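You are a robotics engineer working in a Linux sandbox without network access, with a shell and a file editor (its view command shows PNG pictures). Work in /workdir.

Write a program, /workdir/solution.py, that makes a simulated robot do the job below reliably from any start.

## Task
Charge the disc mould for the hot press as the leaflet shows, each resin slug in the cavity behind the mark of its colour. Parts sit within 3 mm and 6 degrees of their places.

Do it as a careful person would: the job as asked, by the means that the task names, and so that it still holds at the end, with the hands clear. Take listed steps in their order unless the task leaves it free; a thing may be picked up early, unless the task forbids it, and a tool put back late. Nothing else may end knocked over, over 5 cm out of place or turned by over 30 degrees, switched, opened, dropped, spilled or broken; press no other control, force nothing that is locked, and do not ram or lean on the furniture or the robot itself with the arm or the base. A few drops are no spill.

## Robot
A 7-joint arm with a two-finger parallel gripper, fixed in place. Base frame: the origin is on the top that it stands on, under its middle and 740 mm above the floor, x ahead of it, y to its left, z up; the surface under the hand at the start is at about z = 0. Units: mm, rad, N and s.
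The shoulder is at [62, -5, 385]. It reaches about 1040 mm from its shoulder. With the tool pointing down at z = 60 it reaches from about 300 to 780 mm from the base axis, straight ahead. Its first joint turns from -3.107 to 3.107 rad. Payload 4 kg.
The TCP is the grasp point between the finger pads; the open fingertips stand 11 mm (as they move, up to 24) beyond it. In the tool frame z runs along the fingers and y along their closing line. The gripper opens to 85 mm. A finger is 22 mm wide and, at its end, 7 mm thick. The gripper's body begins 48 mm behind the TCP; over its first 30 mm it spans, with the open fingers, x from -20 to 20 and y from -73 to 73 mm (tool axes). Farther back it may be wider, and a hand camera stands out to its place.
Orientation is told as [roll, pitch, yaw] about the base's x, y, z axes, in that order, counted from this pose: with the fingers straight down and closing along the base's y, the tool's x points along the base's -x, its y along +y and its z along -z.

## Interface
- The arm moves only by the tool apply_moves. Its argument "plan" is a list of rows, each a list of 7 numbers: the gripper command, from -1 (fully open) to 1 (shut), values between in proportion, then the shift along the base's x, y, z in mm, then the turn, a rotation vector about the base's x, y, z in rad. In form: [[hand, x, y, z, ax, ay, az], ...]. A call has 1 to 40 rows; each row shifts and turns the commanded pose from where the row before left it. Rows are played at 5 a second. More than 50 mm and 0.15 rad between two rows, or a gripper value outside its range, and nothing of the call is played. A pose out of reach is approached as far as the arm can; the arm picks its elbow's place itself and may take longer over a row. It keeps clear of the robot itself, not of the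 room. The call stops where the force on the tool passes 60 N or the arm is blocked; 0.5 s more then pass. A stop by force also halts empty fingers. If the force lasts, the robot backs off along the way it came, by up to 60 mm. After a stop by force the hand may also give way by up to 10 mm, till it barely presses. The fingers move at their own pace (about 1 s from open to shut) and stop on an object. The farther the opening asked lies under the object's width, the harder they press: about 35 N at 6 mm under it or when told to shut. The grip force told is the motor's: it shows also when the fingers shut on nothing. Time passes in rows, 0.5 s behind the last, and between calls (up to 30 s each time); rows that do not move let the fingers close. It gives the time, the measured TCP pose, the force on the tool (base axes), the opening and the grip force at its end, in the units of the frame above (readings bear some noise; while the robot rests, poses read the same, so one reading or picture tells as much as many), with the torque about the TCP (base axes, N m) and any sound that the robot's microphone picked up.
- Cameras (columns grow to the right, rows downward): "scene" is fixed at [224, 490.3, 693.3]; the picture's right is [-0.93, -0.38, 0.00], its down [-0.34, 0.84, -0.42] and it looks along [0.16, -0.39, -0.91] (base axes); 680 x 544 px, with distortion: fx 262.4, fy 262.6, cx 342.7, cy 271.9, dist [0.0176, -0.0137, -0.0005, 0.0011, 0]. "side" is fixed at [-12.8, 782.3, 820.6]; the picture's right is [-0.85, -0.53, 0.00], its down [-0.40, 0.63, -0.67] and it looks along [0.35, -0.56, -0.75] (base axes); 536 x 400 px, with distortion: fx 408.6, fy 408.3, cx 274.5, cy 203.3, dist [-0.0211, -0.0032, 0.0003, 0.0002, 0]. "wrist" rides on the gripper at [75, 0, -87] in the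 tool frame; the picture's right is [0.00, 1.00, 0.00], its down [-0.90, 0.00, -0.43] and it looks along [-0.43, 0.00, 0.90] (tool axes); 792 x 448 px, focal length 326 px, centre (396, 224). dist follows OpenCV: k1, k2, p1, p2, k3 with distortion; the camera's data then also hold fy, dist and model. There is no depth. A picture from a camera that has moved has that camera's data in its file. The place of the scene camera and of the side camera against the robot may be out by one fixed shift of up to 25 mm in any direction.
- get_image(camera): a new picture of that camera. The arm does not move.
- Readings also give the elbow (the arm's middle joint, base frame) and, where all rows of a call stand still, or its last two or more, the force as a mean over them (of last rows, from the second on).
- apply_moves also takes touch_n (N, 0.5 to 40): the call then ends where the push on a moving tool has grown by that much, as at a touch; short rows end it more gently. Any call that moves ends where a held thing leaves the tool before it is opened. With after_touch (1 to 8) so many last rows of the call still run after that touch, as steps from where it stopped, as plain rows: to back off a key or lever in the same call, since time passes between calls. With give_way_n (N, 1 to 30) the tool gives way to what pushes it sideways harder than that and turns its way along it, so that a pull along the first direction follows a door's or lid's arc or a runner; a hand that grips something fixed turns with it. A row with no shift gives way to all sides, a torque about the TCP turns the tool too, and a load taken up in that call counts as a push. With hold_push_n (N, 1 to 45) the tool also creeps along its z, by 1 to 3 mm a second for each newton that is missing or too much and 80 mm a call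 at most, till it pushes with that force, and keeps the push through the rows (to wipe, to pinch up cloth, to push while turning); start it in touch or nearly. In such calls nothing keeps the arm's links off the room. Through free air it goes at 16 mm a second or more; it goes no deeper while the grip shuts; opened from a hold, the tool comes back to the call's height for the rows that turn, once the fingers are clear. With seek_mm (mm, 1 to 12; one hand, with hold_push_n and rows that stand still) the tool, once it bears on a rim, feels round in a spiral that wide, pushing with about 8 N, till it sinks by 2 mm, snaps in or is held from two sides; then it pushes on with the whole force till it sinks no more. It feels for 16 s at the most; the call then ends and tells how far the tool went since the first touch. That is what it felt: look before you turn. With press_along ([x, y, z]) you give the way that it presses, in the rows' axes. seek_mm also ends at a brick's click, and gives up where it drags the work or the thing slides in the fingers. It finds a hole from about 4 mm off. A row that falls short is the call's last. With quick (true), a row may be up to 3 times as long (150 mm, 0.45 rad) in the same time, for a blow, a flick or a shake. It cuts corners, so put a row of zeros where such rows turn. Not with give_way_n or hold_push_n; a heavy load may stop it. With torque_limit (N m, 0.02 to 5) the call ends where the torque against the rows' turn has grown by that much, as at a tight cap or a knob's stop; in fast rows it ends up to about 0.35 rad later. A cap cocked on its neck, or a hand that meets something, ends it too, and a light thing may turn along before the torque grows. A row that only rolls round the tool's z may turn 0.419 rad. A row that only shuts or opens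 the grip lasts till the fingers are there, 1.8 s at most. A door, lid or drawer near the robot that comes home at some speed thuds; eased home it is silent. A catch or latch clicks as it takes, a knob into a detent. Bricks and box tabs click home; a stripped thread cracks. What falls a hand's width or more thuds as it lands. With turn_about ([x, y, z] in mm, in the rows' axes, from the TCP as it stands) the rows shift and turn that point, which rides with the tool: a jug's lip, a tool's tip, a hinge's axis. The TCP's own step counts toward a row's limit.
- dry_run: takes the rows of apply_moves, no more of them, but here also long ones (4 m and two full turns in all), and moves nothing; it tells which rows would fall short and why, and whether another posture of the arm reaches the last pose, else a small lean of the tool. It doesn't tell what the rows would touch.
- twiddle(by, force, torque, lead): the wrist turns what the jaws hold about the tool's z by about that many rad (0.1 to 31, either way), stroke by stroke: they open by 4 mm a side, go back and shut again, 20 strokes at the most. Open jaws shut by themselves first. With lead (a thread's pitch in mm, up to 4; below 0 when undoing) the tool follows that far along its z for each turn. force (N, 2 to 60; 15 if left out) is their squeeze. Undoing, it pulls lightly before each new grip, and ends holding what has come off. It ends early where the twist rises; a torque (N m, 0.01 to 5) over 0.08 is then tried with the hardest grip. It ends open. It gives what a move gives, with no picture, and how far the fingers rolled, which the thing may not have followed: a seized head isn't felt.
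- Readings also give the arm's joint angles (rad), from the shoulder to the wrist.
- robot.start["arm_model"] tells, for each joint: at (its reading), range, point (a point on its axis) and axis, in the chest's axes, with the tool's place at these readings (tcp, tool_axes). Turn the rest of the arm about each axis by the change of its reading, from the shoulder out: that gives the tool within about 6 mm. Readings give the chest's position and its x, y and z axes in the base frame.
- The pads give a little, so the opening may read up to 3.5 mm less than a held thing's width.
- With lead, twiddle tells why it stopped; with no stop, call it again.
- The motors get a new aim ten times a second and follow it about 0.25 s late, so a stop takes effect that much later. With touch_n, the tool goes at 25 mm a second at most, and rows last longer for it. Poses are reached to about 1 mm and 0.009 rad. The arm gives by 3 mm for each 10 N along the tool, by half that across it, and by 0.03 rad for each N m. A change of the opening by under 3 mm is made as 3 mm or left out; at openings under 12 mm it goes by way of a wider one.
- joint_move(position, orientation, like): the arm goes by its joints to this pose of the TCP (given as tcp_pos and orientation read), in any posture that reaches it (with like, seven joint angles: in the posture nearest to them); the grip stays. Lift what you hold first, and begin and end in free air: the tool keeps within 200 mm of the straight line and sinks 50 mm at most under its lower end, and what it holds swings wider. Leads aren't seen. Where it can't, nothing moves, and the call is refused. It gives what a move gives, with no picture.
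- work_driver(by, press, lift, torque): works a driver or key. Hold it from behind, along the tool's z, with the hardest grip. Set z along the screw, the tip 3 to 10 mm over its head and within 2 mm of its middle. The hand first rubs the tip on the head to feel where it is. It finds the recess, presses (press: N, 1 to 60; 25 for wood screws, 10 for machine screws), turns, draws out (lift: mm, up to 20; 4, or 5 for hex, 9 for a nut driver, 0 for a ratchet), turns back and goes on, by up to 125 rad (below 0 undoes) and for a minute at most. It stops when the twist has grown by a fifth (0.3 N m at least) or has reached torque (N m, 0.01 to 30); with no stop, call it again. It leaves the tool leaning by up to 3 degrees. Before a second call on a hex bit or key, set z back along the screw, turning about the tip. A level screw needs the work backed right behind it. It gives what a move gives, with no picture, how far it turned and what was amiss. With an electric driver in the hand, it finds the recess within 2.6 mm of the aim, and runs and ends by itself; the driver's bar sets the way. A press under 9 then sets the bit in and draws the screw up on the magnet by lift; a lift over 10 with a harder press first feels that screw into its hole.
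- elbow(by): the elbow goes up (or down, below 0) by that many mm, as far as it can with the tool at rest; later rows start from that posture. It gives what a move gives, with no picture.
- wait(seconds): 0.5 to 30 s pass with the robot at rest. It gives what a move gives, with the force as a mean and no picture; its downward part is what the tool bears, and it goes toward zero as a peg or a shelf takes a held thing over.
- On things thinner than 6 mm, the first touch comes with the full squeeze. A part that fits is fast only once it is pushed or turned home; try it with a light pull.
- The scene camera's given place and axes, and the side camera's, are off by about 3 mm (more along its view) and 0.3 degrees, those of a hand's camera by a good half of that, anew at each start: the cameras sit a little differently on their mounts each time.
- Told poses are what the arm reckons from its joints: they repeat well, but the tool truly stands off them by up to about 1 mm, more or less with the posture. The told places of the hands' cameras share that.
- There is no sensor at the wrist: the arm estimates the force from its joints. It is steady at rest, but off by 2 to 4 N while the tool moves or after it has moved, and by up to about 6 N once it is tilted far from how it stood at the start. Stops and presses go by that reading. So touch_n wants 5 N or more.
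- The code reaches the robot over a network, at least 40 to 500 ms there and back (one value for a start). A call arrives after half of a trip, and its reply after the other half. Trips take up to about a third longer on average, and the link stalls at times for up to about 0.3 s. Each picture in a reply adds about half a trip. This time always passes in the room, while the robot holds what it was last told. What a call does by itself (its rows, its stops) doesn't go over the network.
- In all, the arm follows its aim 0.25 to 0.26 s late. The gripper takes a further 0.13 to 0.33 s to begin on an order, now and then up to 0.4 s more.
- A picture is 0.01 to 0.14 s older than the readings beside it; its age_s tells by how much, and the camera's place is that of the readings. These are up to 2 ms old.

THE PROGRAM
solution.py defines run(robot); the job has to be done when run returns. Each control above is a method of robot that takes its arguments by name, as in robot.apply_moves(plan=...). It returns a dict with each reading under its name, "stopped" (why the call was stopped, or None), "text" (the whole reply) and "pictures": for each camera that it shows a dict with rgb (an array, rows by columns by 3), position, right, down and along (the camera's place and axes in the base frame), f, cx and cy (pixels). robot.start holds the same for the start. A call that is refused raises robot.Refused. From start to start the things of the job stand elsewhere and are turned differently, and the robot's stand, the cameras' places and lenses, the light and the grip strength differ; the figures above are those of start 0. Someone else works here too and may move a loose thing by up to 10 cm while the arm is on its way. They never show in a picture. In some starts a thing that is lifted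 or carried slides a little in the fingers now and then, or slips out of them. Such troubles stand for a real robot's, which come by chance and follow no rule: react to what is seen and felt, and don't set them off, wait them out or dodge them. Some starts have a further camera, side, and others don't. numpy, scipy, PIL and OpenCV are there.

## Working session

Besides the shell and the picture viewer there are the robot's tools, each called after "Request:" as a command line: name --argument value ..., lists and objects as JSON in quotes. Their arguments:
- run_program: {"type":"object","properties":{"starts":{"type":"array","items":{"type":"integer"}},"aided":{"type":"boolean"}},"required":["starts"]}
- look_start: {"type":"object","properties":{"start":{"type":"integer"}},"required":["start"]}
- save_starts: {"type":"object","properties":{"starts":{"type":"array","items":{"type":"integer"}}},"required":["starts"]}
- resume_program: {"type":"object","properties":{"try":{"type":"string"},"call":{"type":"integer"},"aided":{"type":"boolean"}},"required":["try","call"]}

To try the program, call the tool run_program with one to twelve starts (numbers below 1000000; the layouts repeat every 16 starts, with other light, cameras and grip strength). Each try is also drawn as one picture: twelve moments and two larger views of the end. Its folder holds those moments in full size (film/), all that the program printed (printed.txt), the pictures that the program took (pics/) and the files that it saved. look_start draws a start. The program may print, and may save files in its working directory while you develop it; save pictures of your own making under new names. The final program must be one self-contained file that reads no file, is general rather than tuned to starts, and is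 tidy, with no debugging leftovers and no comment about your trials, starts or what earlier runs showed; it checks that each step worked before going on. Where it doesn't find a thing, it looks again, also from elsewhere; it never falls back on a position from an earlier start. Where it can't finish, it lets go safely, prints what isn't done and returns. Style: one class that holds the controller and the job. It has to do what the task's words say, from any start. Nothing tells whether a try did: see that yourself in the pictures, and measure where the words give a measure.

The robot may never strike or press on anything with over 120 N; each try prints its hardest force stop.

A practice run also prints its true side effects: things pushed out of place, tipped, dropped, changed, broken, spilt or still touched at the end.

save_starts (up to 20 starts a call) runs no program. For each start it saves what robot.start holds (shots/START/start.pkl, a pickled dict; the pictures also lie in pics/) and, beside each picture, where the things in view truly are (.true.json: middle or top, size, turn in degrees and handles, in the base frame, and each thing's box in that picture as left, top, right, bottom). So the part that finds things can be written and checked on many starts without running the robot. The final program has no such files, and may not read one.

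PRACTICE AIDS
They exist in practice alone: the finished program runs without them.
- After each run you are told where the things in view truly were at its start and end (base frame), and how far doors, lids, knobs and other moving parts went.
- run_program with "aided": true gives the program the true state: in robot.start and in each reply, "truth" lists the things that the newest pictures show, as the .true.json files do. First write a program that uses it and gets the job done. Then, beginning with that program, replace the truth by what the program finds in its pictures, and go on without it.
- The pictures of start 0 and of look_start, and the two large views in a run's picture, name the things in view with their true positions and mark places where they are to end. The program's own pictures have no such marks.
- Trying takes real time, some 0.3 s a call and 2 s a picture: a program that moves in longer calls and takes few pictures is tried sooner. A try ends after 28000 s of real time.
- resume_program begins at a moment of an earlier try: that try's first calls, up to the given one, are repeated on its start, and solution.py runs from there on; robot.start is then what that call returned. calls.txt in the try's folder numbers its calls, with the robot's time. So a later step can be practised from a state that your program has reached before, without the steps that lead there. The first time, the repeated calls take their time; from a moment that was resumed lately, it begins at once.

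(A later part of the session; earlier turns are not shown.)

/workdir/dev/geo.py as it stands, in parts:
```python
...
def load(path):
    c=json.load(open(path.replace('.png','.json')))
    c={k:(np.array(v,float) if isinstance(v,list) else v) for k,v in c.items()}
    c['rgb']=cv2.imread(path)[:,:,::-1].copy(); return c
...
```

```bash
cd /workdir && sed -n 1,200p solution.py
```

```text
"""Charge the disc mould: liner, cavity block, four slugs, four punches, pressure plate.

Everything is found by fitting edge models of the parts to pictures of the wrist camera.
Grips and routes are chosen by checking a model of the hand against the things found.
Lengths are in mm, angles in rad, poses are 4 x 4 matrices in the robot's base frame.
"""
import heapq
from functools import lru_cache
from itertools import count as counter, product
from types import SimpleNamespace as Item

import cv2
import numpy as np
from numpy.linalg import inv, norm
from scipy.spatial.transform import Rotation

UP = np.array([0.0, 0.0, 1.0])
TOOL_DOWN = np.diag([-1.0, 1.0, -1.0])  # the tool's axes at orientation (0, 0, 0)

CAMERA_PLACE = (75, 0, -87)              # in the tool's axes
CAMERA_OUTWARD = np.diag([1.0, -1.0, -1.0])
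UPPER_ARM, FOREARM, HAND_LENGTH = 421.0, 314.0, 309.5
WRIST_RANGE = (258.0, 712.0)            # distances from the shoulder at which the elbow works well
HOVER = 85.0                            # height from which a part or its seat is approached
# Poses from which the wrist camera sees the whole top: TCP, heading, outward tilt.
SURVEY = (((400, 150, 340), 180, 0), ((400, -150, 310), 180, 0), ((330, -130, 310), -90, 0),
          ((330, 150, 310), -90, 0), ((330, 400, 310), -90, 0), ((330, 580, 290), -90, 17),
          ((420, 500, 310), 180, 0), ((300, 420, 310), 90, 0))

PINS = (-89.0, 89.0)                    # along the bolster, from its middle
CAVITIES = (-60.0, -20.0, 20.0, 60.0)
BOLSTER_HEIGHT = 19.0
PIN_HEIGHT = 72.7                       # above the bolster
MARKS_ROW = -38.4                       # across the bolster, from the line of the pins
RACK_HEIGHT = 20.0                      # of the feet that the plates wait on
RACK_ROWS = (-87.0, 0.0, 87.0)          # of those feet, across the rack
ON_EDGE = "block on edge"               # the block, where a fall has left it standing on its side
HEIGHT = {"liner": 2.0, "block": 26.0, "plate": 10.0, "slug": 16.0, "punch": 30.0, ON_EDGE: 50.0}
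WIDTH = {"liner": 50.0, "block": 50.0, "plate": 50.0, "slug": 29.0, "punch": 34.0, ON_EDGE: 26.0}
SEAT = {"liner": 0.0, "block": 2.0, "plate": 48.0, "slug": 2.0, "punch": 18.0}  # undersides, above the bolster
SKIM = 18.0                             # what can roll away is carried this close over the ground
LIFT = {"liner": 85.0, "block": 85.0, "plate": 85.0, "slug": SKIM, "punch": SKIM, ON_EDGE: 60.0}
NAME = {"liner": "brass liner", "block": "cavity block", "slug": "slug", "punch": "punch", "plate": "pressure plate"}
PLATES, ROUND = ("liner", "block", "plate"), ("slug", "punch")
NUDGES = ((0, 0), (0, 0), (0, 1.5), (0, -1.5), (1.5, 0), (-1.5, 0))  # of the aim, where a part won't go in

# How far a fit may shift (x, y, z) and turn (about x, y, z) a thing from where it was believed.
LEVEL = (8, 8, 0.01, 1e-4, 1e-4, 0.1)
RESTING = (8, 8, 0.5, 0.02, 0.02, 0.1)
ANYHOW = (8, 8, 6, 0.4, 0.4, 0.4)
IN_HAND = (6, 0.5, 2, 0.01, 0.05, 0.01)  # this and the next in the tool's axes
IN_HAND_ROUND = (0.3, 0.5, 0.01, 1e-4, 1e-4, 1e-4)

# The ways a round part can rest: kind, tilt and step between headings to try (degrees), height of its middle,
# freedom in a fit, and how much more evidence it takes to believe in it on even and on uneven ground.
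ATTITUDES = (("slug", 0, 360, 8, LEVEL, (0, 0)), ("punch", 0, 360, 15, LEVEL, (0, 0)),
             ("slug", 24, 360, 13, RESTING, (30, 2)), ("punch", 20, 360, 19, RESTING, (30, 0)),  # on a board's edge
             ("slug", 30, 45, 12, ANYHOW, (30, 6)), ("punch", 30, 45, 18, ANYHOW, (30, 12)),
             ("slug", 90, 15, 14.5, RESTING, (3, 3)), ("punch", 83, 15, 16, RESTING, (3, 3)),
             ("punch", 180, 360, 15, LEVEL, (8, 8)))


class MouldCharger:
    """Holds what is known of the robot and the things, and does the job."""

    def __init__(self, robot):
        self.robot = robot
        self.held = self.grasp = None   # the part in the fingers, and its pose in the tool's axes
        self.width = 0.0                # of that part, between the pads
        self.taken_at = None            # the tool's pose when it gripped that part
        self.command = -1.0             # what the fingers were last told
        self.mount = np.eye(4)          # how the wrist camera truly sits against its told pose
        self.take(robot.start)
        self.aim = self.tool            # the pose that the rows so far add up to
        first_joint = robot.start["arm_model"]["point"][0]
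        self.shoulder = np.add(robot.start["chest position"], (first_joint[0], first_joint[1], 0))
        self.bolster, self.tray, self.rack, self.leaflet = map(self.model, ("bolster", "tray", "rack", "leaflet"))
        self.parts = [self.model(kind) for kind in ["liner", "block"] + ["slug"] * 4 + ["punch"] * 4 + ["plate"]]
        self.block, self.on_edge = self.parts[1], self.model(ON_EDGE)
        for index, part in enumerate(self.parts[2:-1]):
            part.cavity = index % 4
        self.things = [self.model("stand", np.eye(4)), self.bolster, self.tray, self.rack, self.leaflet,
                       *self.parts, self.on_edge]
        self.marks = []

    # ------------------------------------------------------------------ geometry

    @staticmethod
    def frame(place=(0, 0, 0), turn=(0, 0, 0)):
        """A pose from a place and a rotation vector."""
        pose = np.eye(4)
        pose[:3, :3] = cv2.Rodrigues(np.array(turn, float))[0]
        pose[:3, 3] = place
        return pose

    @staticmethod
    def apply(pose, points):
        return np.asarray(points, float) @ pose[:3, :3].T + pose[:3, 3]

    @staticmethod
    def change(start, end):
        """The shift and the turn (base axes) that lead from one pose to another."""
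        turn = Rotation.from_matrix(end[:3, :3] @ start[:3, :3].T).as_rotvec()
        return np.r_[end[:3, 3] - start[:3, 3], turn]

    @classmethod
    def moved(cls, pose, shift, turn=(0, 0, 0)):
        """The pose shifted, and turned about its own origin, in base axes."""
        result = cls.frame(turn=turn) @ pose
        result[:3, 3] = pose[:3, 3] + shift
        return result

    @staticmethod
    def solid(corners, normals):
        """A convex body, kept as the slabs that enclose its corners."""
        corners, normals = np.array(corners, float), np.array(normals, float)
        span = corners @ normals.T
        return Item(corners=corners, normals=normals, low=span.min(0), high=span.max(0))

    @classmethod
    def box(cls, xs, ys, zs):
        return cls.solid(list(product(xs, ys, zs)), np.eye(3))

    @classmethod
    def drum(cls, radius, zs, x=0.0, y=0.0):
        around = [np.array([np.cos(a), np.sin(a), 0]) for a in np.arange(16) * np.pi / 8]
        return cls.solid([radius * way + (x, y, z) for way in around for z in zs], around[:8] + [UP])

    @staticmethod
    def line(start, end, spacing=5.0):
        """Edge samples: place, direction, and how far the edge is sunk below the surface."""
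        start, end = np.array(start, float), np.array(end, float)
        count = max(2, int(norm(end - start) / spacing))
        way = (end - start) / norm(end - start)
        return [[*(start + (end - start) * (i + 0.5) / count), *way, 0] for i in range(count)]

    @staticmethod
    def circle(radius, z, x=0.0, sunk=0.0):
        count = max(10, int(2.2 * radius))
        return [[x + radius * np.cos(a), radius * np.sin(a), z - sunk, -np.sin(a), np.cos(a), 0, sunk]
                for a in np.arange(count) * 2 * np.pi / count]

    @classmethod
    def rectangle(cls, length, width, z, x=0.0, y=0.0):
        corners = [(x + i * length / 2, y + j * width / 2, z) for i, j in ((1, 1), (-1, 1), (-1, -1), (1, -1))]
        return [sample for i in range(4) for sample in cls.line(corners[i - 1], corners[i])]

    @classmethod
    def model(cls, kind, pose=None):
        """A thing with its bodies and its visible edges. Parts have their origin in their middle,
        boards on their top face; x runs along whatever is long, z along whatever is round."""
        top, side = HEIGHT.get(kind, 0.0) / 2, WIDTH.get(kind, 0.0) / 2
        walls, rim, edges = [], [], []
        if kind == "bolster":
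            solids = [cls.box((-110, 110), (-50, 50), (-BOLSTER_HEIGHT, 0))]
            solids += [cls.drum(5, (0, PIN_HEIGHT), x) for x in PINS]
            rim, edges = cls.rectangle(220, 100, 0), cls.rectangle(171.3, 18.8, 0, y=MARKS_ROW)
            edges += [sample for x in PINS for sample in cls.circle(3.05, PIN_HEIGHT, x)]
        elif kind == "tray":
            solids, rim = [cls.box((-130, 130), (-70, 70), (-8, 0))], cls.rectangle(260, 140, 0)
        elif kind == "rack":
            solids, rim = [cls.box((-115, 115), (-117.5, 117.5), (-8, 0))], cls.rectangle(230, 235, 0)
            solids += [cls.box((x - 5, x + 5), (y - 22, y + 22), (0, RACK_HEIGHT - 8))
                       for x in (-80, 80) for y in RACK_ROWS]
        elif kind == "leaflet":
            corners = [(x, y, z) for x in (-210, 210) for y, z in ((-100, 0), (-100, 4), (49, 266), (97, 0))]
            solids = [cls.solid(corners, [(1, 0, 0), (0, 1, 0), UP, (0, -0.869, 0.494)])]
            rows = ((-96.5, 10), (-31, 125), (34, 238))
            edges = [sample for row in rows for sample in cls.line((-200, *row), (200, *row), 12)]
            edges += [sample for x in range(-200, 201, 100) for sample in cls.line((x, *rows[0]), (x, *rows[2]), 12)]
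        elif kind == "stand":
            solids = [cls.box((-85, 118), (-134, 215), (61, 100)), cls.drum(105, (0, 66)),
                      cls.drum(50, (100, 440), 60), cls.drum(45, (100, 900), -60, 170)]
        elif kind in ROUND:
            walls = [(14.4, -top, top)] if kind == "slug" else [(14.5, -top, 5), (16.8, 5, top)]
            solids = [cls.drum(radius, (low, high)) for radius, low, high in walls]
            edges = cls.circle(14.3, 0.3 - top) + cls.circle(walls[-1][0] - 0.2, top - 0.3)
        else:
            solids, rim = [cls.box((-101, 101), (-side, side), (-top, top))], cls.rectangle(202, 2 * side, top)
            edges += [sample for x in PINS for sample in cls.circle(5.4, top, x, 0.5)]
            if kind in ("block", ON_EDGE):
                edges += [sample for x in CAVITIES for sample in cls.circle(15.1, top, x, 1.0)]
            if kind == ON_EDGE:
                edges = [[x, y, z, dx, 0, dz, 0] for x, z, _, dx, dz, *_ in edges[::2] for y in (-side, side)]
        corners = np.vstack([body.corners for body in solids])
        faces = product(np.linspace(-101, 101, 26), np.linspace(-side, side, 6), (-top, top))
        skin = corners if walls else np.array(list(faces))
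        return Item(kind=kind, pose=pose, solids=solids, corners=corners, size=norm(corners, axis=1).max(), skin=skin,
                    walls=walls, rim=np.reshape(rim, (-1, 7)), edges=np.reshape(edges, (-1, 7)), top=top,
                    sway=RESTING, cavity=None, tries=[], fell_at=None, seated=False)

    @staticmethod
    def fingertip(opening):
        """How far the fingertips stand beyond the TCP; the fingers swing on links."""
        return np.sqrt(57.5 ** 2 - (opening / 2 - 5.5) ** 2) - 33

    @classmethod
    @lru_cache(maxsize=None)
    def hand(cls, opening):
        """Points on the hand's pieces in the tool's axes; the pieces that the camera sees come first."""
```

```bash
cd /workdir && ls runs/033_start143/pics | head -40; ls runs/033_start143/pics | wc -l; ls runs/033_start143/film; cat dev/pic.py
```

```text
000_scene.json
000_scene.png
000_side.json
000_side.png
000_wrist.json
000_wrist.png
005_wrist.json
005_wrist.png
008_wrist.json
008_wrist.png
012_wrist.json
012_wrist.png
016_wrist.json
016_wrist.png
020_wrist.json
020_wrist.png
023_wrist.json
023_wrist.png
027_wrist.json
027_wrist.png
031_wrist.json
031_wrist.png
035_wrist.json
035_wrist.png
039_wrist.json
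039_wrist.png
042_wrist.json
042_wrist.png
046_wrist.json
046_wrist.png
049_wrist.json
049_wrist.png
056_wrist.json
056_wrist.png
059_wrist.json
059_wrist.png
069_wrist.json
069_wrist.png
072_wrist.json
072_wrist.png
212
00_0s.png
01_28s.png
02_78s.png
03_102s.png
04_132s.png
05_166s.png
06_223s.png
07_282s.png
08_348s.png
09_436s.png
10_540s.png
11_647s.png
import cv2,glob,json,numpy as np
def path(run,call):
    calls=[l.split() for l in open(f'/workdir/runs/{run}/calls.txt')]
    k=sum(1 for c in calls if int(c[0])<=call and c[3]=='get_image')
    return sorted(glob.glob(f'/workdir/runs/{run}/pics/*_wrist.png'),key=lambda f:int(f.split('/')[-1].split('_')[0]))[k]
def pic(run,call): return cv2.imread(path(run,call))
def crop(run,call,p,h=60,k=3):
    f=path(run,call); j=json.load(open(f[:-3]+'json')); im=cv2.copyMakeBorder(cv2.imread(f),*[h]*4,0)
    l=np.array([j['right'],j['down'],j['along']])@(np.array(p,float)-j['position'])
    u,v=np.clip((j['f']*l[:2]/l[2]+[j['cx'],j['cy']]).astype(int),0,(792,448))
    return cv2.resize(im[v:v+2*h,u:u+2*h],None,fx=k,fy=k,interpolation=cv2.INTER_CUBIC)
def grid(ims,n,k=1,out='/tmp/a.png'):
    ims=list(ims)+[ims[0]*0]*(-len(ims)%n)
    cv2.imwrite(out,cv2.resize(np.vstack([np.hstack(ims[i:i+n]) for i in range(0,len(ims),n)]),None,fx=k,fy=k,interpolation=cv2.INTER_AREA))
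```

```bash
cd /workdir && python3 - <<'E'
import cv2,glob,json,numpy as np
def best(run,p,lo=0,hi=10**6,n=1):
    out=[]
    for f in sorted(glob.glob(f'runs/{run}/pics/*_wrist.png')):
        k=int(f.split('/')[-1].split('_')[0])
        if not lo<=k<=hi: continue
        j=json.load(open(f[:-3]+'json'))
        l=np.array([j['right'],j['down'],j['along']])@(np.array(p,float)-j['position'])
        if l[2]<=0: continue
        u,v=j['f']*l[:2]/l[2]+[j['cx'],j['cy']]
        if 220<u<572 and 110<v<260: out.append((l[2],f))
    return [f for _,f in sorted(out)[:n]]
fs=best('033_start143',(314,-14,45),0,110,2)+best('033_start143',(564,268,133),0,110,2)
print(fs)
ims=[cv2.imread(f) for f in fs]
while len(ims)<4: ims.append(ims[0]*0)
cv2.imwrite('/tmp/a.png',np.vstack([np.hstack(ims[:2]),np.hstack(ims[2:4])]))
E
```

```text
['runs/033_start143/pics/101_wrist.png', 'runs/033_start143/pics/056_wrist.png', 'runs/033_start143/pics/000_wrist.png']
```

View /tmp/a.png

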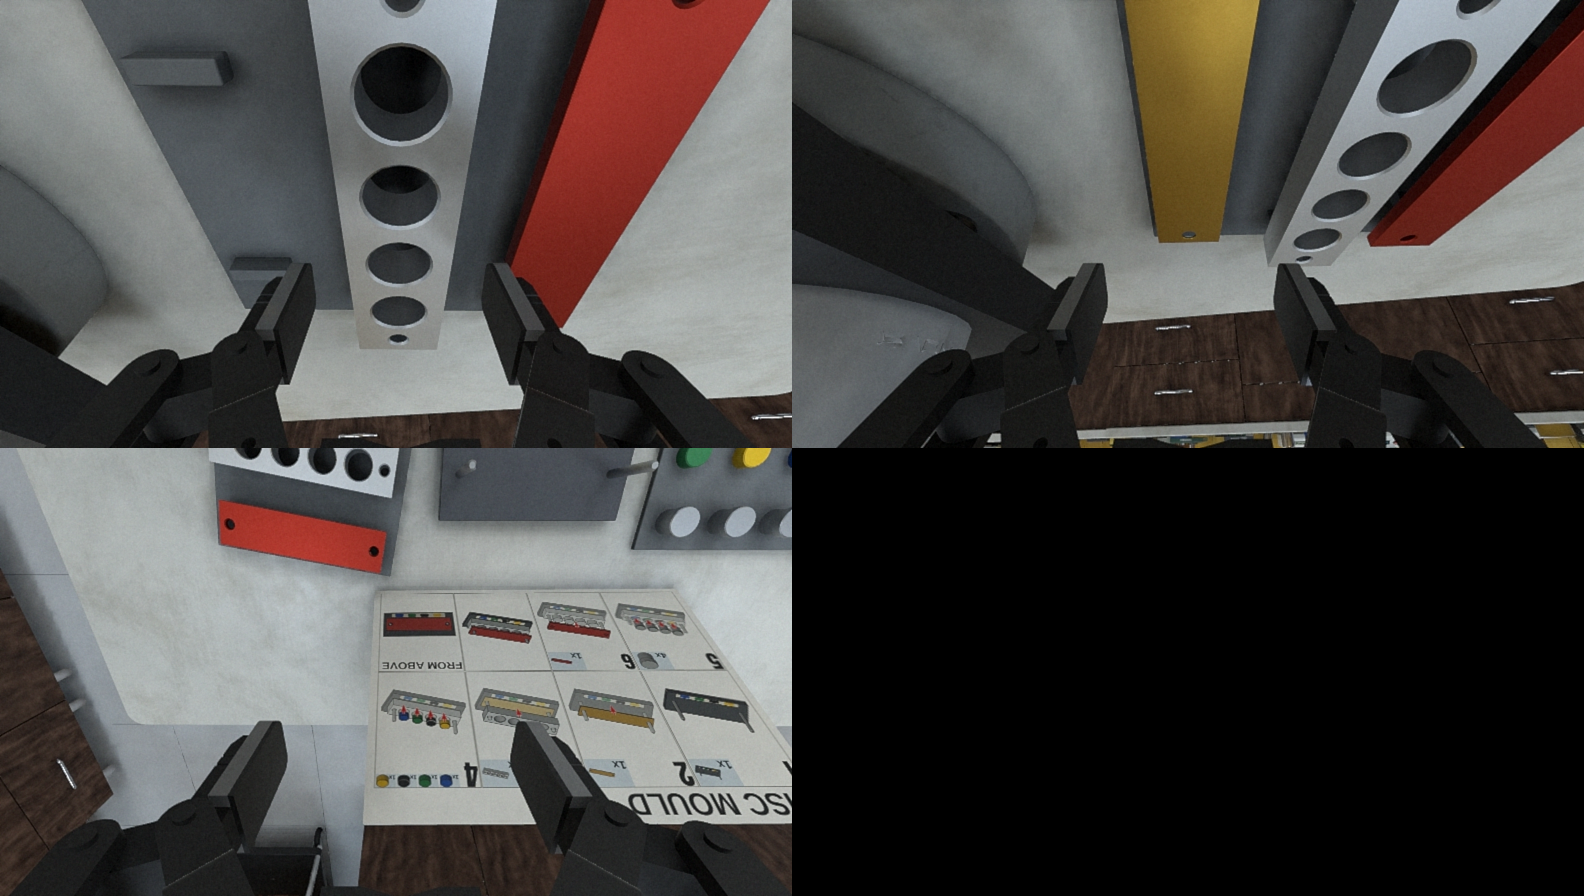

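```bash
cd /workdir && grep -n "    def " solution.py | sed -n 1,200p | awk '{printf "%s %s; ", $1, $3}' | fold -w 200; echo; cat dev/src/e_plan* | head -420
```

```text
66: __init__(self,; 89: frame(place=(0,; 97: apply(pose,; 101: change(start,; 107: moved(cls,; 114: solid(corners,; 121: box(cls,; 125: drum(cls,; 130: line(start,; 138: circle(radius,; 144: rectangle
(cls,; 149: model(cls,; 193: fingertip(opening):; 199: hand(cls,; 201: piece(xs,; 210: slab(xs,; 225: pad_edges(cls):; 232: present(self,; 237: gap(self,; 248: first_hit(self,; 265: ground(self,; 273:
 edge_field(image,; 281: sample(image,; 285: make_view(self,; 302: camera(self,; 306: project(self,; 311: blank(self,; 319: shows(self,; 326: visible_edges(self,; 346: trace(self,; 353: agreement(self
,; 360: evidence(self,; 370: match(self,; 375: misfit(self,; 400: fit(self,; 429: sharpness(self,; 434: best_fit(self,; 443: fit_leaning(self,; 454: find_pads(self,; 460: colour(self,; 466: own_colour
(self,; 476: top_view(self,; 491: candidates(self,; 527: plate_kind(colour):; 532: find_flat(self,; 553: find_plate(self,; 562: scan(self,; 571: find_leaflet(self,; 579: mark_for(self,; 581: shade(rgb
):; 585: looks_like(self,; 594: could_rest(self,; 606: identify(self,; 635: adopt(found,; 642: find_round(self,; 653: read_marks(self,; 661: take(self,; 669: rows(self,; 679: move(self,; 692: rise(sel
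f,; 696: open_to(self,; 701: settle(self):; 706: look(self):; 711: posture(self,; 722: pose_at(self,; 732: joints(self,; 749: strain(self,; 762: room(self,; 766: clearance(self,; 771: stretch(first,; 
775: arcs(self,; 787: skims(self,; 809: route(self,; 811: safe(pose):; 831: feasible(self,; 841: swing(self,; 855: unwind(self):; 861: travel(self,; 867: viewpoint(self,; 878: inspect(self,; 890: surv
ey(self,; 912: seat(self,; 919: grips(self,; 921: grip(anchor,; 946: spins(self,; 956: retreat(pose):; 961: cheapest(self,; 972: shaft(self,; 982: rate_pick(self,; 991: letting_go(self,; 1002: rate_pl
ace(self,; 1012: mouth(part):; 1016: above(self,; 1021: plan(self,; 1048: rests(self,; 1066: berths(self,; 1079: leanings(self):; 1089: stroke(self,; 1091: rate(pose):; 1113: ways_out(self,; 1115: blo
cked(shift):; 1133: choose(self,; 1144: find_mould(self):; 1167: restack(self):; 1173: follow_mould(self,; 1182: is_gone(self,; 1187: search(self,; 1197: refresh(self,; 1212: cavity_ring(self,; 1225: 
is_seated(self,; 1242: off_seat(self,; 1246: check_seat(self,; 1264: locate(self,; 1289: holding(self):; 1300: pick(self,; 1329: measure_grasp(self,; 1343: take_aim(self,; 1351: tool_for(self,; 1362: 
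release(self):; 1369: seating(self,; 1378: peeks(self,; 1395: line_up(self,; 1420: slide(self,; 1425: insert(self,; 1452: clear_mouth(self,; 1481: drag_clear(self,; 1497: set_down(self,; 1509: transfe
r(self,; 1522: lay_flat(self):; 1534: install(self,; 1547: charge(self):; 
    # ------------------------------------------------------------------ choosing grips

    def seat(self, part):
        """Where a part belongs in the mould."""
        if part.kind in ROUND:
            height = SEAT[part.kind] - SEAT["block"] - self.block.top + part.top
            return self.block.pose @ self.frame((CAVITIES[part.cavity], 0, height))
        return self.bolster.pose @ self.frame((0, 0, SEAT[part.kind] + part.top))

    def grips(self, part, final):
        """The ways to hold a part across its y axis: (cost, the tool's pose in the part's axes)."""
        def grip(anchor, tilt, depth):
            pose = self.frame(anchor, (0, tilt, 0))
            pose[:3, :3] = pose[:3, :3] @ TOOL_DOWN
            return pose @ self.frame((depth - self.fingertip(WIDTH[part.kind])) * UP)

        if part.kind in ROUND:
            for tilt in np.radians(np.arange(-24, 25, 8) if final else np.arange(-170, 181, 10)):
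                cost = 4 * abs(tilt) if final else 0.5 * abs(tilt)
                if part.kind == "punch":
                    yield cost, grip((0, 0, 10), tilt, 8) if abs(tilt) < 1.8 else grip((0, 0, -7), tilt, 5)
                elif abs(tilt) < 1.6:
                    yield 1.5 * cost, grip((0, 0, 4), tilt, max(5.5 - 10 * abs(np.sin(tilt)), 1 if final else 5))
            return
        offsets, per_mm, dips = {"liner": ((15, 30, 45), 0.07, (10, 6.5, 2)), "block": ((15, 30), 0.15, (20, 13)),
                                 "plate": ((8, 18, 30), 0.12, (16, 8, 5)), ON_EDGE: ((15, 30), 0.15, (15,))}[part.kind]
        offsets += () if final else (60, 75, 88)
        for offset, tilt, (rank, dip) in product((0, *offsets, *np.negative(offsets)),
                                                 np.radians(np.arange(-40, 41, 8)), enumerate(dips)):
            depth = (dip - 11 * abs(np.sin(tilt))) / np.cos(tilt)
            if dip > 13 * abs(np.sin(tilt)):
                pose = grip((offset, 0, part.top), tilt, depth)
                x, _, z = self.apply(inv(pose), (PINS[0], 0, part.top)) - CAMERA_PLACE
                unseen = 20 * max(0, np.arctan2(x, z) - 0.03) + 10 * max(0, -tilt - 0.3)
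                yield per_mm * abs(offset) + 2 * abs(tilt) + 4 * rank + unseen * (part.kind in ("liner", "plate")), pose

    def spins(self, part, pose):
        """The poses that a part at this pose can't be told from, the first with a level y axis."""
        if part.kind not in ROUND:
            return [pose, pose @ self.frame(turn=np.pi * UP)]
        if part.kind == "slug" and pose[2, 2] < 0:
            pose = pose @ self.frame(turn=(np.pi, 0, 0))
        level = np.arctan2(pose[2, 1], pose[2, 0])
        return [pose @ self.frame(turn=(level + turn) * UP) for turn in np.radians(np.arange(0, 360, 15))]

    @staticmethod
    def retreat(pose):
        """The steepest way up that keeps the fingers beside what lies between them."""
        way = UP - pose[2, 1] * pose[:3, 1]
        return way / norm(way)

    def cheapest(self, poses, rate):
        """The three best of these tool poses, by the arm's strain and by what `rate` adds to it."""
        rated = []
        for strain, index in sorted((self.strain(pose), index) for index, pose in enumerate(poses)):
            if strain == np.inf or len(rated) == 3 and strain > rated[-1][0]:
                break
            cost, pose = rate(poses[index])
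            if cost < np.inf:
                rated = sorted(rated + [(strain + cost, pose)], key=lambda entry: entry[0])[:3]
        return rated

    def shaft(self, pose, way, openings, things, least):
        """The cost of coming straight down to a pose: infinite with less room than `least`."""
        room = self.clearance(pose, openings[0], things)
        for height in (0, 12, 28, 50, HOVER):
            higher = self.moved(pose, height * way)
            if room < least or self.strain(higher) == np.inf:
                return np.inf
            room = min(room, self.clearance(higher, openings[1], things))
        return 0.5 * max(0, 7 - room) if room >= least else np.inf

    def rate_pick(self, part, pose):
        """The cost of gripping a part from a tool pose, and that pose."""
        if abs(pose[2, 1]) > 0.55:
            return np.inf, pose
        width = WIDTH[part.kind]
        least = -0.5 if part.kind == "liner" and pose[2, 3] < 36 else 1.5
        cramp = self.shaft(pose, self.retreat(pose), (width, width + 16), self.present(part), least)
        return 4 * abs(pose[2, 1]) + cramp, pose

    def letting_go(self, part, pose, final):
        """How far above a pose the hand has to let go for want of room; None if that is too high."""
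        others, height = self.present(part), 0.0
        most = {"liner": 38.0, "slug": 22.5}.get(part.kind, 0.0) if final else 2.0
        while height <= most:
            room = self.clearance(self.moved(pose, height * UP), WIDTH[part.kind], others)
            if room > 0.95:
                return height
            height += max(0.5, 1 - room)
        return None

    def rate_place(self, part, pose, final):
        """The cost of putting a part down from a tool pose, and that pose."""
        height = self.letting_go(part, pose, final) if abs(pose[2, 1]) < 0.2 or part is self.on_edge else None
        if height is None:
            return np.inf, pose
        width, low = WIDTH[part.kind], self.moved(pose, height * UP)
        loose = [thing for thing in self.present(part) if thing is not self.block or part.kind != "slug"]
        return 0.1 * height + self.shaft(low, UP, (width, width + 9), loose, 0.9), pose

    @staticmethod
    def mouth(part):
        """How far above its place a part meets the pins or its cavity."""
        return (SEAT["block"] + HEIGHT["block"] if part.kind in ROUND else PIN_HEIGHT) - SEAT[part.kind]

    def above(self, part, pose, final):
        """The pose over a place from which a held part is taken down to it."""
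        height = self.mouth(part) + (SKIM if part.kind in ROUND else 36) if final else LIFT[part.kind]
        return self.moved(pose, height * UP)

    def plan(self, part, goals, final):
        """The easiest grip with which the arm can take a part from where it is to one of the goals."""
        order = counter()
        queue = [(cost + 1.5 * part.tries.count((final, index)), next(order), (final, index), grip, None, None)
                 for index, (cost, grip) in enumerate(self.grips(part, final))]
        heapq.heapify(queue)
        starts, ends = self.spins(part, part.pose), [spin for goal in goals for spin in self.spins(part, goal)]
        opening, asked = WIDTH[part.kind], 0
        while queue and asked < 25:
            cost, _, choice, grip, pick, place = heapq.heappop(queue)
            if pick is None:
                picks = self.cheapest([start @ grip for start in starts], lambda pose: self.rate_pick(part, pose))
                places = picks and self.cheapest([end @ grip for end in ends],
                                                 lambda pose: self.rate_place(part, pose, final))
                for (first, pick), (second, place) in product(picks, places):
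                    heapq.heappush(queue, (cost + first + second, next(order), choice, grip, pick, place))
                continue
            asked += 1
            hover, lifted = self.moved(pick, HOVER * self.retreat(pick)), self.moved(pick, LIFT[part.kind] * UP)
            over = self.above(part, place, final)
            low = self.moved(place, self.letting_go(part, place, final) * UP)
            legs = [self.route(self.aim, hover, opening + 16), [pick], [lifted],
                    self.route(lifted, over, opening, part, inv(grip)), [low], [over]]
            if all(legs) and self.feasible(legs):
                self.note("plan", part.kind, final, cost, grip, self.posture(pick), self.posture(place))
                return Item(choice=choice, pick=pick, place=place, goal=place @ inv(grip), final=final, cost=cost)
        return None

    def rests(self, part, tilt):
        """Poses at free places near the charge board in which a round part can be put down, at a tilt."""
        board = self.bolster if self.tray.pose is None else self.tray
        others = [thing for thing in self.present(part) if thing is not self.tray]
        ring, spots = np.array(self.circle(30, 0))[::6, :3], []
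        for spot in self.apply(board.pose, list(product(range(-160, 161, 40), range(-240, 241, 40), [0]))):
            heights = self.ground(np.vstack([ring + spot, spot]), part)
            spot[2] = heights.max()
            if 390 < norm((spot - self.shoulder)[:2]) < 540 and np.ptp(heights) < 1 and spot[2] < 12:
                room = self.gap(spot[None] + 12 * UP, others, 130)
                if room > 50:
                    spots.append((0.1 * norm(spot - board.pose[:3, 3]) - room, len(spots), spot))
        lean = self.frame(turn=(0, np.radians(tilt), 0))
        height = -self.apply(lean, part.corners)[:, 2].min()
        headings = np.arange(8) * np.pi / 4 if tilt % 180 else [0]
        return [self.frame(spot + height * UP, heading * UP) @ lean
                for _, _, spot in sorted(spots)[:8:2] for heading in headings]

    def berths(self, part):
        """Level poses near a plate's own from which it could be taken to the mould, the easiest first."""
        pose, rated = part.pose, []
        level = self.frame(pose[:3, 3] * (1, 1, 0), np.arctan2(pose[1, 0], pose[0, 0]) * UP)
        for shift in ((55, 0), (-55, 0), (90, 0), (-90, 0), (0, 50), (0, -50), (0, 110), (0, -110)):
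            berth = level @ self.frame((*shift, 0))
            ground = self.ground(self.apply(berth, part.skin), part).max()
            part.pose = self.moved(berth, (ground + part.top) * UP)
            plan = self.plan(part, [self.seat(part)], True) if ground < RACK_HEIGHT + 1 else None
            rated += [(plan.cost + 0.1 * norm(shift), part.pose)] if plan else []
        part.pose = pose
        return [berth for _, berth in sorted(rated, key=lambda entry: entry[0])]

    def leanings(self):
        """Poses in which the block on edge leans so far over free feet of the rack that it would lie down on them."""
        others, poses = self.present(self.on_edge, self.rack), []
        lean = self.frame((0, -18, 0), (-0.85, 0, 0)) @ self.frame((0, -WIDTH[ON_EDGE] / 2, self.on_edge.top))
        for row, turn in product(RACK_ROWS if self.rack.pose is not None else (), (0, np.pi)):
            feet = self.rack.pose @ self.frame((0, row, RACK_HEIGHT - 8), turn * UP)
            if self.gap(self.apply(feet, self.block.skin + self.block.top * UP), others) > 15:
                poses.append(feet @ lean)
        return poses

    def stroke(self, part, shift):
        """The best tool pose from which the shut fingertips, pressed on a part, can drag it by a shift; or None."""
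        def rate(pose):
            stops = [self.moved(pose, share * shift) for share in (0, 0.5, 1)]
            return sum(self.shaft(stop, UP, (0, 0), others, -0.5) for stop in stops), pose

        others, tip, poses = self.present(part), self.fingertip(0), []
        # A plate runs straight when it is pulled; 0 and 40 mm from its middle the block has webs, not cavities.
        lead = 40 * round(0.9 * part.pose[:3, 0] @ shift / norm(shift))
        contact = self.apply(part.pose, (lead, 0, part.top))
        if part.kind in ROUND:
            contact = np.r_[part.pose[:2, 3], self.apply(part.pose, part.corners)[:, 2].max()]
        bearing = self.frame(turn=np.arctan2(*(contact - self.shoulder)[1::-1]) * UP)
        for side, outward, roll in product((0, -0.35, 0.35), (0, -0.35, 0.35, 0.7), np.arange(-3, 4) * np.pi / 6):
            pose = bearing @ self.frame(turn=(side, outward, 0)) @ self.frame(turn=roll * UP)
            pose[:3, :3] = pose[:3, :3] @ CAMERA_OUTWARD
            poses.append(self.moved(pose, contact - tip * pose[:3, 2] + np.abs(pose[2, :2]) @ (11, 7.5) * UP))
        for _, pose in self.cheapest(poses, rate):
            end = self.moved(pose, shift)
            legs = [self.route(self.aim, self.moved(pose, HOVER * UP), 0), [pose], [end], [self.moved(end, HOVER * UP)]]
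            if all(legs) and self.feasible(legs):
                return pose
        return None

    def ways_out(self, part):
        """The free ways to drag a part to where it can be gripped, the best first: (shift, pose it should end in)."""
        def blocked(shift):
            return np.sum(self.ground(skin + shift, part) > skin[:, 2] + 2.5)

        pose, rated = part.pose, []
        skin, heading = self.apply(pose, part.skin), np.arctan2(pose[1, 0], pose[0, 0])
        for length, turn in product((35, 70, 110, 160), np.arange(12) * np.pi / 6):
            shift = self.apply(self.frame(turn=(heading + turn) * UP), (length, 0, 0))
            if (any(blocked(share * shift) > blocked(0) for share in np.linspace(0, 1, length // 5))
                    or self.off_seat(part, pose[:3, 3] + shift) > max(450, self.off_seat(part, pose[:3, 3]))):
                continue
            part.pose, ground = self.moved(pose, shift), self.ground(skin + shift, part)
            if np.ptp(ground) < 1:
                part.pose = self.frame(part.pose[:3, 3] * (1, 1, 0) + (ground[0] + part.top) * UP, heading * UP)
            plan = self.plan(part, [self.seat(part)], True)
            rated += [(plan.cost + 0.05 * length, shift, part.pose)] if plan else []
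        part.pose = pose
        return [way[1:] for way in sorted(rated, key=lambda way: way[0])]

    def choose(self, part):
        """A plan that takes a part to its place or, failing that, to where a better grip on it can be had."""
        plan = self.plan(part, [self.seat(part)], True)
        for tilt in (0, 20, 90, 110, 180) if part.kind in ROUND else ():
            plan = plan or self.plan(part, self.rests(part, tilt), False)
        for berth in self.berths(part) if plan is None and part.kind not in ROUND else ():
            plan = plan or self.plan(part, [berth], False)
        return plan
```

```bash
cd /workdir && sed -n 655,910p solution.py
```

```text
        spots = np.array([(x, MARKS_ROW + y, 0) for x in (-7, 0, 7) for y in (-2, 2)], float)
        marks = [self.colour(self.apply(self.bolster.pose, spots + (x, 0, 0)), views) for x in CAVITIES]
        return [] if any(mark is None for mark in marks) else marks

    # ------------------------------------------------------------------ moving

    def take(self, reply):
        """Takes over the readings of a reply."""
        self.reply = reply
        self.tool = self.frame(reply["tcp_pos"])
        self.tool[:3, :3] = Rotation.from_euler("xyz", reply["orientation"]).as_matrix() @ TOOL_DOWN
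        if self.held:
            self.held.pose = self.tool @ self.grasp

    def rows(self, poses, step, turn):
        """Rows that lead from the present aim through these poses."""
        rows, start = [], self.aim
        for pose in poses:
            change = self.change(start, pose)
            count = int(max(norm(change[:3]) / step, norm(change[3:]) / turn)) + 1
            rows += [[self.command, *(change / count).tolist()]] * count
            start = pose
        return rows

    def move(self, poses, step=30.0, **options):
        """Goes straight from pose to pose; tells whether it got to the last one."""
        rows = self.rows(poses, step, 0.12)
        for first in range(0, len(rows), 40):
            self.take(self.robot.apply_moves(plan=rows[first:first + 40], **options))
            if self.reply["stopped"]:
                self.aim = self.tool
                return False
        miss = self.change(poses[-1], self.tool)
        arrived = norm(miss[:3]) < 8 and norm(miss[3:]) < 0.05
        self.aim = poses[-1] if arrived else self.tool
        return arrived

    def rise(self, height, **options):
        """Goes straight up."""
        return self.move([self.moved(self.aim, height * UP)], 15, **options)

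    def open_to(self, opening):
        """Works the fingers with the arm at rest."""
        self.command = float(np.clip(1 - opening / 42.5, -1, 1))
        self.take(self.robot.apply_moves(plan=[[self.command, 0, 0, 0, 0, 0, 0]] * 2))

    def settle(self):
        """Lets the arm come to rest, and draws the sum of the rows towards where it does rest."""
        self.take(self.robot.wait(seconds=0.5))
        self.aim = self.moved(self.aim, *(0.6 * self.change(self.aim, self.tool)).reshape(2, 3))

    def look(self):
        """A view through the wrist camera, taken at rest."""
        self.settle()
        return self.make_view(self.robot.get_image(camera="wrist")["pictures"]["wrist"], self.reply["grip_width"])

    def posture(self, pose):
        """A tool pose as the arm feels it: the wrist's bearing and radius, the TCP's height,
        the tool's lean (sideways, outward), and its roll away from camera-outward."""
        wrist = pose[:3, 3] - HAND_LENGTH * pose[:3, 2] - self.shoulder
        bearing = np.arctan2(wrist[1], wrist[0])
        axes = self.frame(turn=-bearing * UP)[:3, :3] @ pose[:3, :3] @ CAMERA_OUTWARD
        lean = np.array([-axes[1, 2], axes[0, 2]])
        lean *= np.arctan2(norm(lean), axes[2, 2]) / (norm(lean) + 1e-12)
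        roll = np.arctan2(axes[1, 0] - axes[0, 1], axes[0, 0] + axes[1, 1])
        return np.array([bearing, norm(wrist[:2]), pose[2, 3], *lean, roll])

    def pose_at(self, posture):
        """The tool pose that has this posture."""
        bearing, radius, height, side, outward, roll = posture
        wrist = self.frame(turn=bearing * UP) @ self.frame((radius, 0, 0), (side, outward, 0))
        pose = wrist @ self.frame(turn=roll * UP)
        pose[:3, :3] = pose[:3, :3] @ CAMERA_OUTWARD
        pose[:2, 3] += self.shoulder[:2] + HAND_LENGTH * pose[:2, 2]
        pose[2, 3] = height
        return pose

    def joints(self, pose):
        """Roughly the joint angles that reach a pose with the elbow up; None out of reach."""
        bearing, radius = self.posture(pose)[:2]
        rise = pose[2, 3] - HAND_LENGTH * pose[2, 2] - self.shoulder[2]
        span = np.hypot(radius, rise)
        if not WRIST_RANGE[0] - 8 < span < WRIST_RANGE[1] + 8:
            return None
        raised = np.arccos((UPPER_ARM ** 2 + span ** 2 - FOREARM ** 2) / (2 * UPPER_ARM * span))
        shoulder = np.arctan2(radius, rise) - raised
        elbow = np.arccos((span ** 2 - UPPER_ARM ** 2 - FOREARM ** 2) / (2 * UPPER_ARM * FOREARM))
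        forearm = self.frame(turn=bearing * UP) @ self.frame(turn=(0, shoulder + elbow - np.pi, 0))
        axes = forearm[:3, :3].T @ pose[:3, :3] @ CAMERA_OUTWARD
        swivel = np.arctan(axes[1, 2] / (axes[0, 2] + 1e-9))
        bend = np.arctan2(axes[0, 2] * np.cos(swivel) + axes[1, 2] * np.sin(swivel), axes[2, 2])
        twist = np.arctan2(axes[1, 0] - axes[0, 1], axes[0, 0] + axes[1, 1])
        return np.array([bearing, shoulder, 0, elbow, swivel, bend, twist - swivel])

    def strain(self, pose):
        """How awkward a pose is for the arm; infinite where it can't be held."""
        _, radius, _, side, outward, roll = self.posture(pose)
        lean = np.hypot(side, outward)
        span = np.hypot(radius, pose[2, 3] - HAND_LENGTH * pose[2, 2] - self.shoulder[2])
        if lean > 1.0 or abs(roll) > 2.95 or not WRIST_RANGE[0] < span < WRIST_RANGE[1]:
            return np.inf
        joints = self.joints(pose)
        if abs(joints[5]) > 1.9 or abs(joints[6]) > 2.95 and abs(joints[5]) > 0.25:
            return np.inf
        cramp = max(0, WRIST_RANGE[0] + 20 - span, span + 25 - WRIST_RANGE[1])
        return 0.3 * roll ** 2 + 2 * lean + cramp / 12 + 2 * max(0, abs(joints[6]) - 2.4) * min(1, 4 * abs(joints[5]))

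    def room(self, points, things):
        """The least distance from the points to the things and to the top that they stand on."""
        return self.gap(points, things, min(30, points[:, 2].min()))

    def clearance(self, pose, opening, things):
        """The room that the hand would have at a pose."""
        return self.room(self.apply(pose, np.vstack(self.hand(round(opening)))), things)

    @staticmethod
    def stretch(first, last):
        """How long the way between two postures is, with turns counted as lengths."""
        return norm((last - first) * (max(first[1], last[1]), 1, 1, 300, 300, 220))

    def arcs(self, start, end):
        """Paths that swing the tool round the arm's axis from start to end, higher and higher."""
        first, last = self.posture(start), self.posture(end)
        for height, radius in ((0, 999), (115, 999), (150, 999), (200, 999), (200, 450), (270, 450), (370, 400)):
            lifted = [np.r_[ends[:2], max(ends[2], min(height, 200)), ends[3:]] for ends in (first, last)]
            inner = [np.r_[ends[0], min(ends[1], radius), max(ends[2], height), ends[3:]] for ends in lifted]
            corners, path = [first, lifted[0], inner[0], inner[1], lifted[1], last], []
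            for a, b in zip(corners, corners[1:]):
                count = 2 * int(np.ceil(self.stretch(a, b) / 40 - 1e-6))
                path += [self.pose_at(a + (b - a) * (i + 1) / count) for i in range(count)]
            yield path

    def skims(self, start, end, safe):
        """Paths that keep the held part close over the ground, where a fall would do little harm.
        Those that go round things come before those that climb over them."""
        first, last = self.posture(start), self.posture(end)
        shares = np.linspace(0, 1, int(self.stretch(first, last) / 14) + 2)
        aside, skin = np.cross(UP, end[:3, 3] - start[:3, 3]), self.apply(self.grasp, self.held.skin)
        rated = []
        for bulge in (0, -0.12, 0.12, -0.24, 0.24):
            path = np.array([self.moved(self.pose_at(first + share * (last - first)),
                                        bulge * np.sin(np.pi * share) * aside) for share in shares])
            for pose in path:
                points = self.apply(pose, skin)
                pose[2, 3] += np.max(self.ground(points, self.held) - points[:, 2]) + SKIM
                while pose[2, 3] < 200 and not safe(pose):
                    pose[2, 3] += 6
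            path[[0, -1], 2, 3] = np.maximum(path[[0, -1], 2, 3], (first[2], last[2]))
            along = np.r_[0, np.cumsum(norm(np.diff(path[:, :2, 3], axis=0), axis=1))]
            path[:, 2, 3] = (path[:, 2, 3] - np.abs(along - along[:, None])).max(1)  # no slope over 45 degrees
            falls = [self.apply(pose, skin)[:, 2].min() for pose in path]
            rated.append((along[-1] * np.mean(np.square(falls)), [*path, end]))
        return [path for _, path in sorted(rated, key=lambda entry: entry[0])]

    def route(self, start, end, opening, part=None, grasp=None):
        """Poses that lead from start to end, as low as is safe; or None."""
        def safe(pose):
            away = [norm(self.change(stop, pose) * (1, 1, 0, 100, 100, 100)) for stop in (start, end)]
            rising = away[0] < 1 and pose[2, 3] > start[2, 3]
            need = 0.5 + min(away) / 4
            if self.joints(pose) is None:
                return False
            return rising or self.clearance(pose, opening, things) > min(12, need) and (
                part is None or self.room(self.apply(pose @ grasp, part.skin), things) > min(margin, need))

        things = self.present(part)
        margin = 28 if part and part.kind not in ROUND else 12  # a plate's ends sink far if it swings
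        if self.held and self.held.kind in ROUND and norm((end - start)[:2, 3]) > 25:
            for path in self.skims(start, end, safe):
                if all(map(safe, path)):
                    return path
        for path in self.arcs(start, end):
            if all(map(safe, path)):
                return path[1::2] or [end]
        return None

    def feasible(self, legs):
        """Asks the robot whether it could follow these legs from where it stands."""
        stride = sum(map(len, legs)) // (36 - len(legs)) + 1
        poses = [pose for leg in legs for pose in leg[::-stride][::-1]]
        try:
            text = self.robot.dry_run(plan=self.rows(poses, 4000, 7))["text"]
        except self.robot.Refused:
            return False
        return "short" not in text

    def swing(self, pose):
        """Goes by the joints to a pose, ending with the elbow up."""
        joints = self.joints(pose)
        if joints is None:
            return False
        try:
            self.take(self.robot.joint_move(
                position=pose[:3, 3].tolist(), like=np.clip(joints, -3, 3).tolist(),
                orientation=Rotation.from_matrix(pose[:3, :3] @ TOOL_DOWN).as_euler("xyz").tolist()))
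        except self.robot.Refused:
            return False
        self.aim = self.tool if self.reply["stopped"] else pose
        return not self.reply["stopped"]

    def unwind(self):
        """Puts the elbow back up and the wrist straight where they have wandered off."""
        joints, wanted = np.array(self.reply["joint angles"]), self.joints(self.aim)
        if wanted is not None and (abs(joints[2]) > 0.45 or abs(joints[4] - wanted[4]) > 1.5):
            self.swing(self.aim)

    def travel(self, end):
        """Goes to a pose by a free route; tells whether it got there."""
        opening = max(self.reply["grip_width"], 42.5 * (1 - self.command))
        path = self.route(self.aim, end, opening, self.held, self.grasp)
        return path is not None and self.move(path, 25 if self.held else 45)

    def viewpoint(self, place, aside, distance):
        """A tool pose from which the camera sees a place from one side, or None."""
        bearing = np.arctan2(*(place - self.shoulder)[1::-1])
        for extra, lean in product((0, 50, 110), (0, 0.15, -0.15, 0.3, -0.3, 0.45, -0.45, 0.6)):
            axes = self.frame(turn=bearing * UP)[:3, :3] @ self.frame(turn=(0, lean, 0))[:3, :3] @ CAMERA_OUTWARD
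            pose = self.frame(place + axes @ (0, aside, -distance - extra))
            pose[:3, :3] = axes
            if self.strain(pose) < 2.2 and self.clearance(pose, 85, self.present()) > 25:
                return pose
        return None

    def inspect(self, place, distance=130.0):
        """Close pictures of a place from two sides."""
        poses = [self.viewpoint(place, aside, distance) for aside in (-55, 55)]
        poses = sorted((pose for pose in poses if pose is not None),
                       key=lambda pose: norm(pose[:3, 3] - self.aim[:3, 3]))
        views, self.command = [], -1.0
        for pose in poses:
            if self.travel(pose):
                self.unwind()
                views.append(self.look())
        return views

    def survey(self, height=0.0):
        """Pictures of the whole top, taken from above everything that stands on it."""
        poses = [self.frame(np.add(place, height * UP), np.radians(heading) * UP)
                 @ self.frame(turn=(0, np.radians(tilt), 0)) for place, heading, tilt in SURVEY]
        for pose in poses:
            pose[:3, :3] = pose[:3, :3] @ TOOL_DOWN
        self.command = -1.0
        if self.leaflet.pose is None:
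            self.rise(max(0, 370 - self.aim[2, 3]))
            self.swing(poses[0])
            self.find_pads(self.look())
        else:
            self.travel(poses[0])
            self.unwind()
        views = []
        for pose in poses:
            self.move([pose], 45)
            views.append(self.look())
        return views

    # ------------------------------------------------------------------ choosing grips
```

```bash
cd /workdir && cat dev/rec.py; ls dev shots | head -80; cat dev/build.sh dev/final.sh; grep -h " plan \(liner\|block\|plate\)" runs/031_start*/log.txt | cut -c1-330 | head -14
```

```text
"""rebuild the program's state from the recorded pictures of a run without a dump"""
import json
from replay import *
M.note=lambda *a:None
def rec_view(m,run,call,opening=85):
    f=path(run,call); j=json.load(open(f[:-3]+'json')); T=np.eye(4); T[:3]=np.array([j[k] for k in('right','down','along','position')]).T
    C=np.eye(4); s,c=0.4305,0.9026; C[:3,:3]=np.array([[0,1,0],[-c,0,-s],[-s,0,c]]).T; C[:3,3]=CAMERA_PLACE
    m.tool=m.aim=T@inv(C); j['rgb']=cv2.imread(f)[:,:,::-1]; v=m.make_view(j,opening); v.rgb=j['rgb']; return v
def begin(run):
    calls=[int(l.split()[0]) for l in open(f'/workdir/runs/{run}/calls.txt') if 'get_image' in l]
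    m=M(R); m.feasible=lambda legs:True
    m.find_pads(rec_view(m,run,calls[0]))
    m.survey=lambda h=0:[rec_view(m,run,c) for c in calls[1:9]]
    m.inspect=lambda *a:[rec_view(m,run,c) for c in calls[9:11]]
    m.find_mould(); return m
import replay as _r; fmt=_r._fmt
dev:
base.py
build.sh
dims.py
dragplan.py
ed.py
ev.sh
final.sh
geo.py
ident.py
ident2.py
ident3.py
ident4.py
inhand.py
inhand2.py
lean.py
lg.sh
mosaic.py
offline.py
pic.py
plans.py
rec.py
replay.py
rim.py
rim2.py
s128.pkl
show.py
solution_before_tidy.py
solution_final_A.py
src
src_v12
src_v14
src_v21
src_v22
src_v25
src_v26
src_v26b
w.sh

shots:
0
1
10
11
12
13
14
15
2
3
4
5
6
7
8
9
cd /workdir/dev/src; cat a_head.py b_geo.py c_see.py d_move.py e_plan.py f_job.py z_debug.py > /workdir/solution.py; python -m py_compile /workdir/solution.py
cd /workdir/dev/src; cat a_head.py b_geo.py c_see.py d_move.py e_plan.py f_job.py | grep -v 'self\.note(' | cat -s | python -c "
import sys,re
s=sys.stdin.read()
s=s.replace('\n\nclass Mould','\n\n\nclass Mould').replace('\n\ndef run(','\n\n\ndef run(')
open('/workdir/solution.py','w').write(s.rstrip()+'\n')"
python -m py_compile /workdir/solution.py
  82.8 #41 plan liner True 19.1 T[6.43 0.000 14.7] tilt -32 [-1.02 260.5 35.8 0.30 0.48 -0.51] [1.02 420.4 34.7 -0.29 0.48 0.55]
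 140.0 #79 plan block True 2.72 T[-0.95 0.000 16.3] tilt -16 [-0.56 274.2 50.0 0.23 0.16 -0.98] [0.91 361.5 50.3 -0.17 0.22 0.66]
 654.1 #459 plan plate True 3.13 T[-8.00 0.000 10.1] tilt -0 [-0.21 318.6 35.0 0.006 -0.005 -1.33] [0.76 303.5 82.1 -0.000 0.000 0.81]
  82.2 #41 plan liner True 9.37 T[-18.8 0.000 14.3] tilt -16 [-0.85 266.6 35.6 0.15 0.23 -0.46] [0.84 407.1 34.3 -0.19 0.21 0.73]
 137.6 #80 plan block True 1.84 T[-0.34 0.000 15.4] tilt -8 [-0.43 284.2 48.6 0.10 0.099 -0.89] [0.73 363.6 49.4 -0.10 0.093 0.84]
 640.0 #484 plan plate True 3.44 T[-8.00 0.000 10.1] tilt -0 [-0.20 334.6 34.2 0.011 -0.003 -1.12] [0.65 340.7 82.1 -0.000 0.000 0.92]
  87.1 #41 plan liner True 10.9 T[-21.1 0.000 14.7] tilt -24 [-1.00 286.0 35.9 0.21 0.36 -0.46] [0.91 440.2 34.7 -0.26 0.33 0.66]
 146.8 #77 plan block True 2.13 T[-0.34 0.000 15.4] tilt -8 [-0.48 273.2 48.9 0.11 0.083 -0.98] [0.73 364.2 49.4 -0.10 0.093 0.84]
 729.9 #473 plan plate True 3.13 T[-8.00 0.000 10.1] tilt -0 [-0.25 329.1 35.1 0.003 -0.012 -1.21] [0.66 341.5 82.1 -0.000 0.000 0.92]
  82.0 #41 plan liner True 10.9 T[-21.1 0.000 14.7] tilt -24 [-1.06 279.9 36.1 0.29 0.31 -0.67] [0.83 400.7 34.7 -0.28 0.31 0.74]
 137.7 #77 plan block True 1.40 T[0.000 0.000 14.1] tilt -0 [-0.42 283.6 47.4 -0.002 0.006 -1.32] [0.51 308.2 48.1 -0.000 -0.000 1.06]
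 628.6 #455 plan plate True 3.56 T[-8.00 0.000 10.1] tilt -0 [-0.39 363.1 34.7 0.002 -0.015 -1.35] [0.53 311.8 82.1 0.000 0.000 1.04]
```

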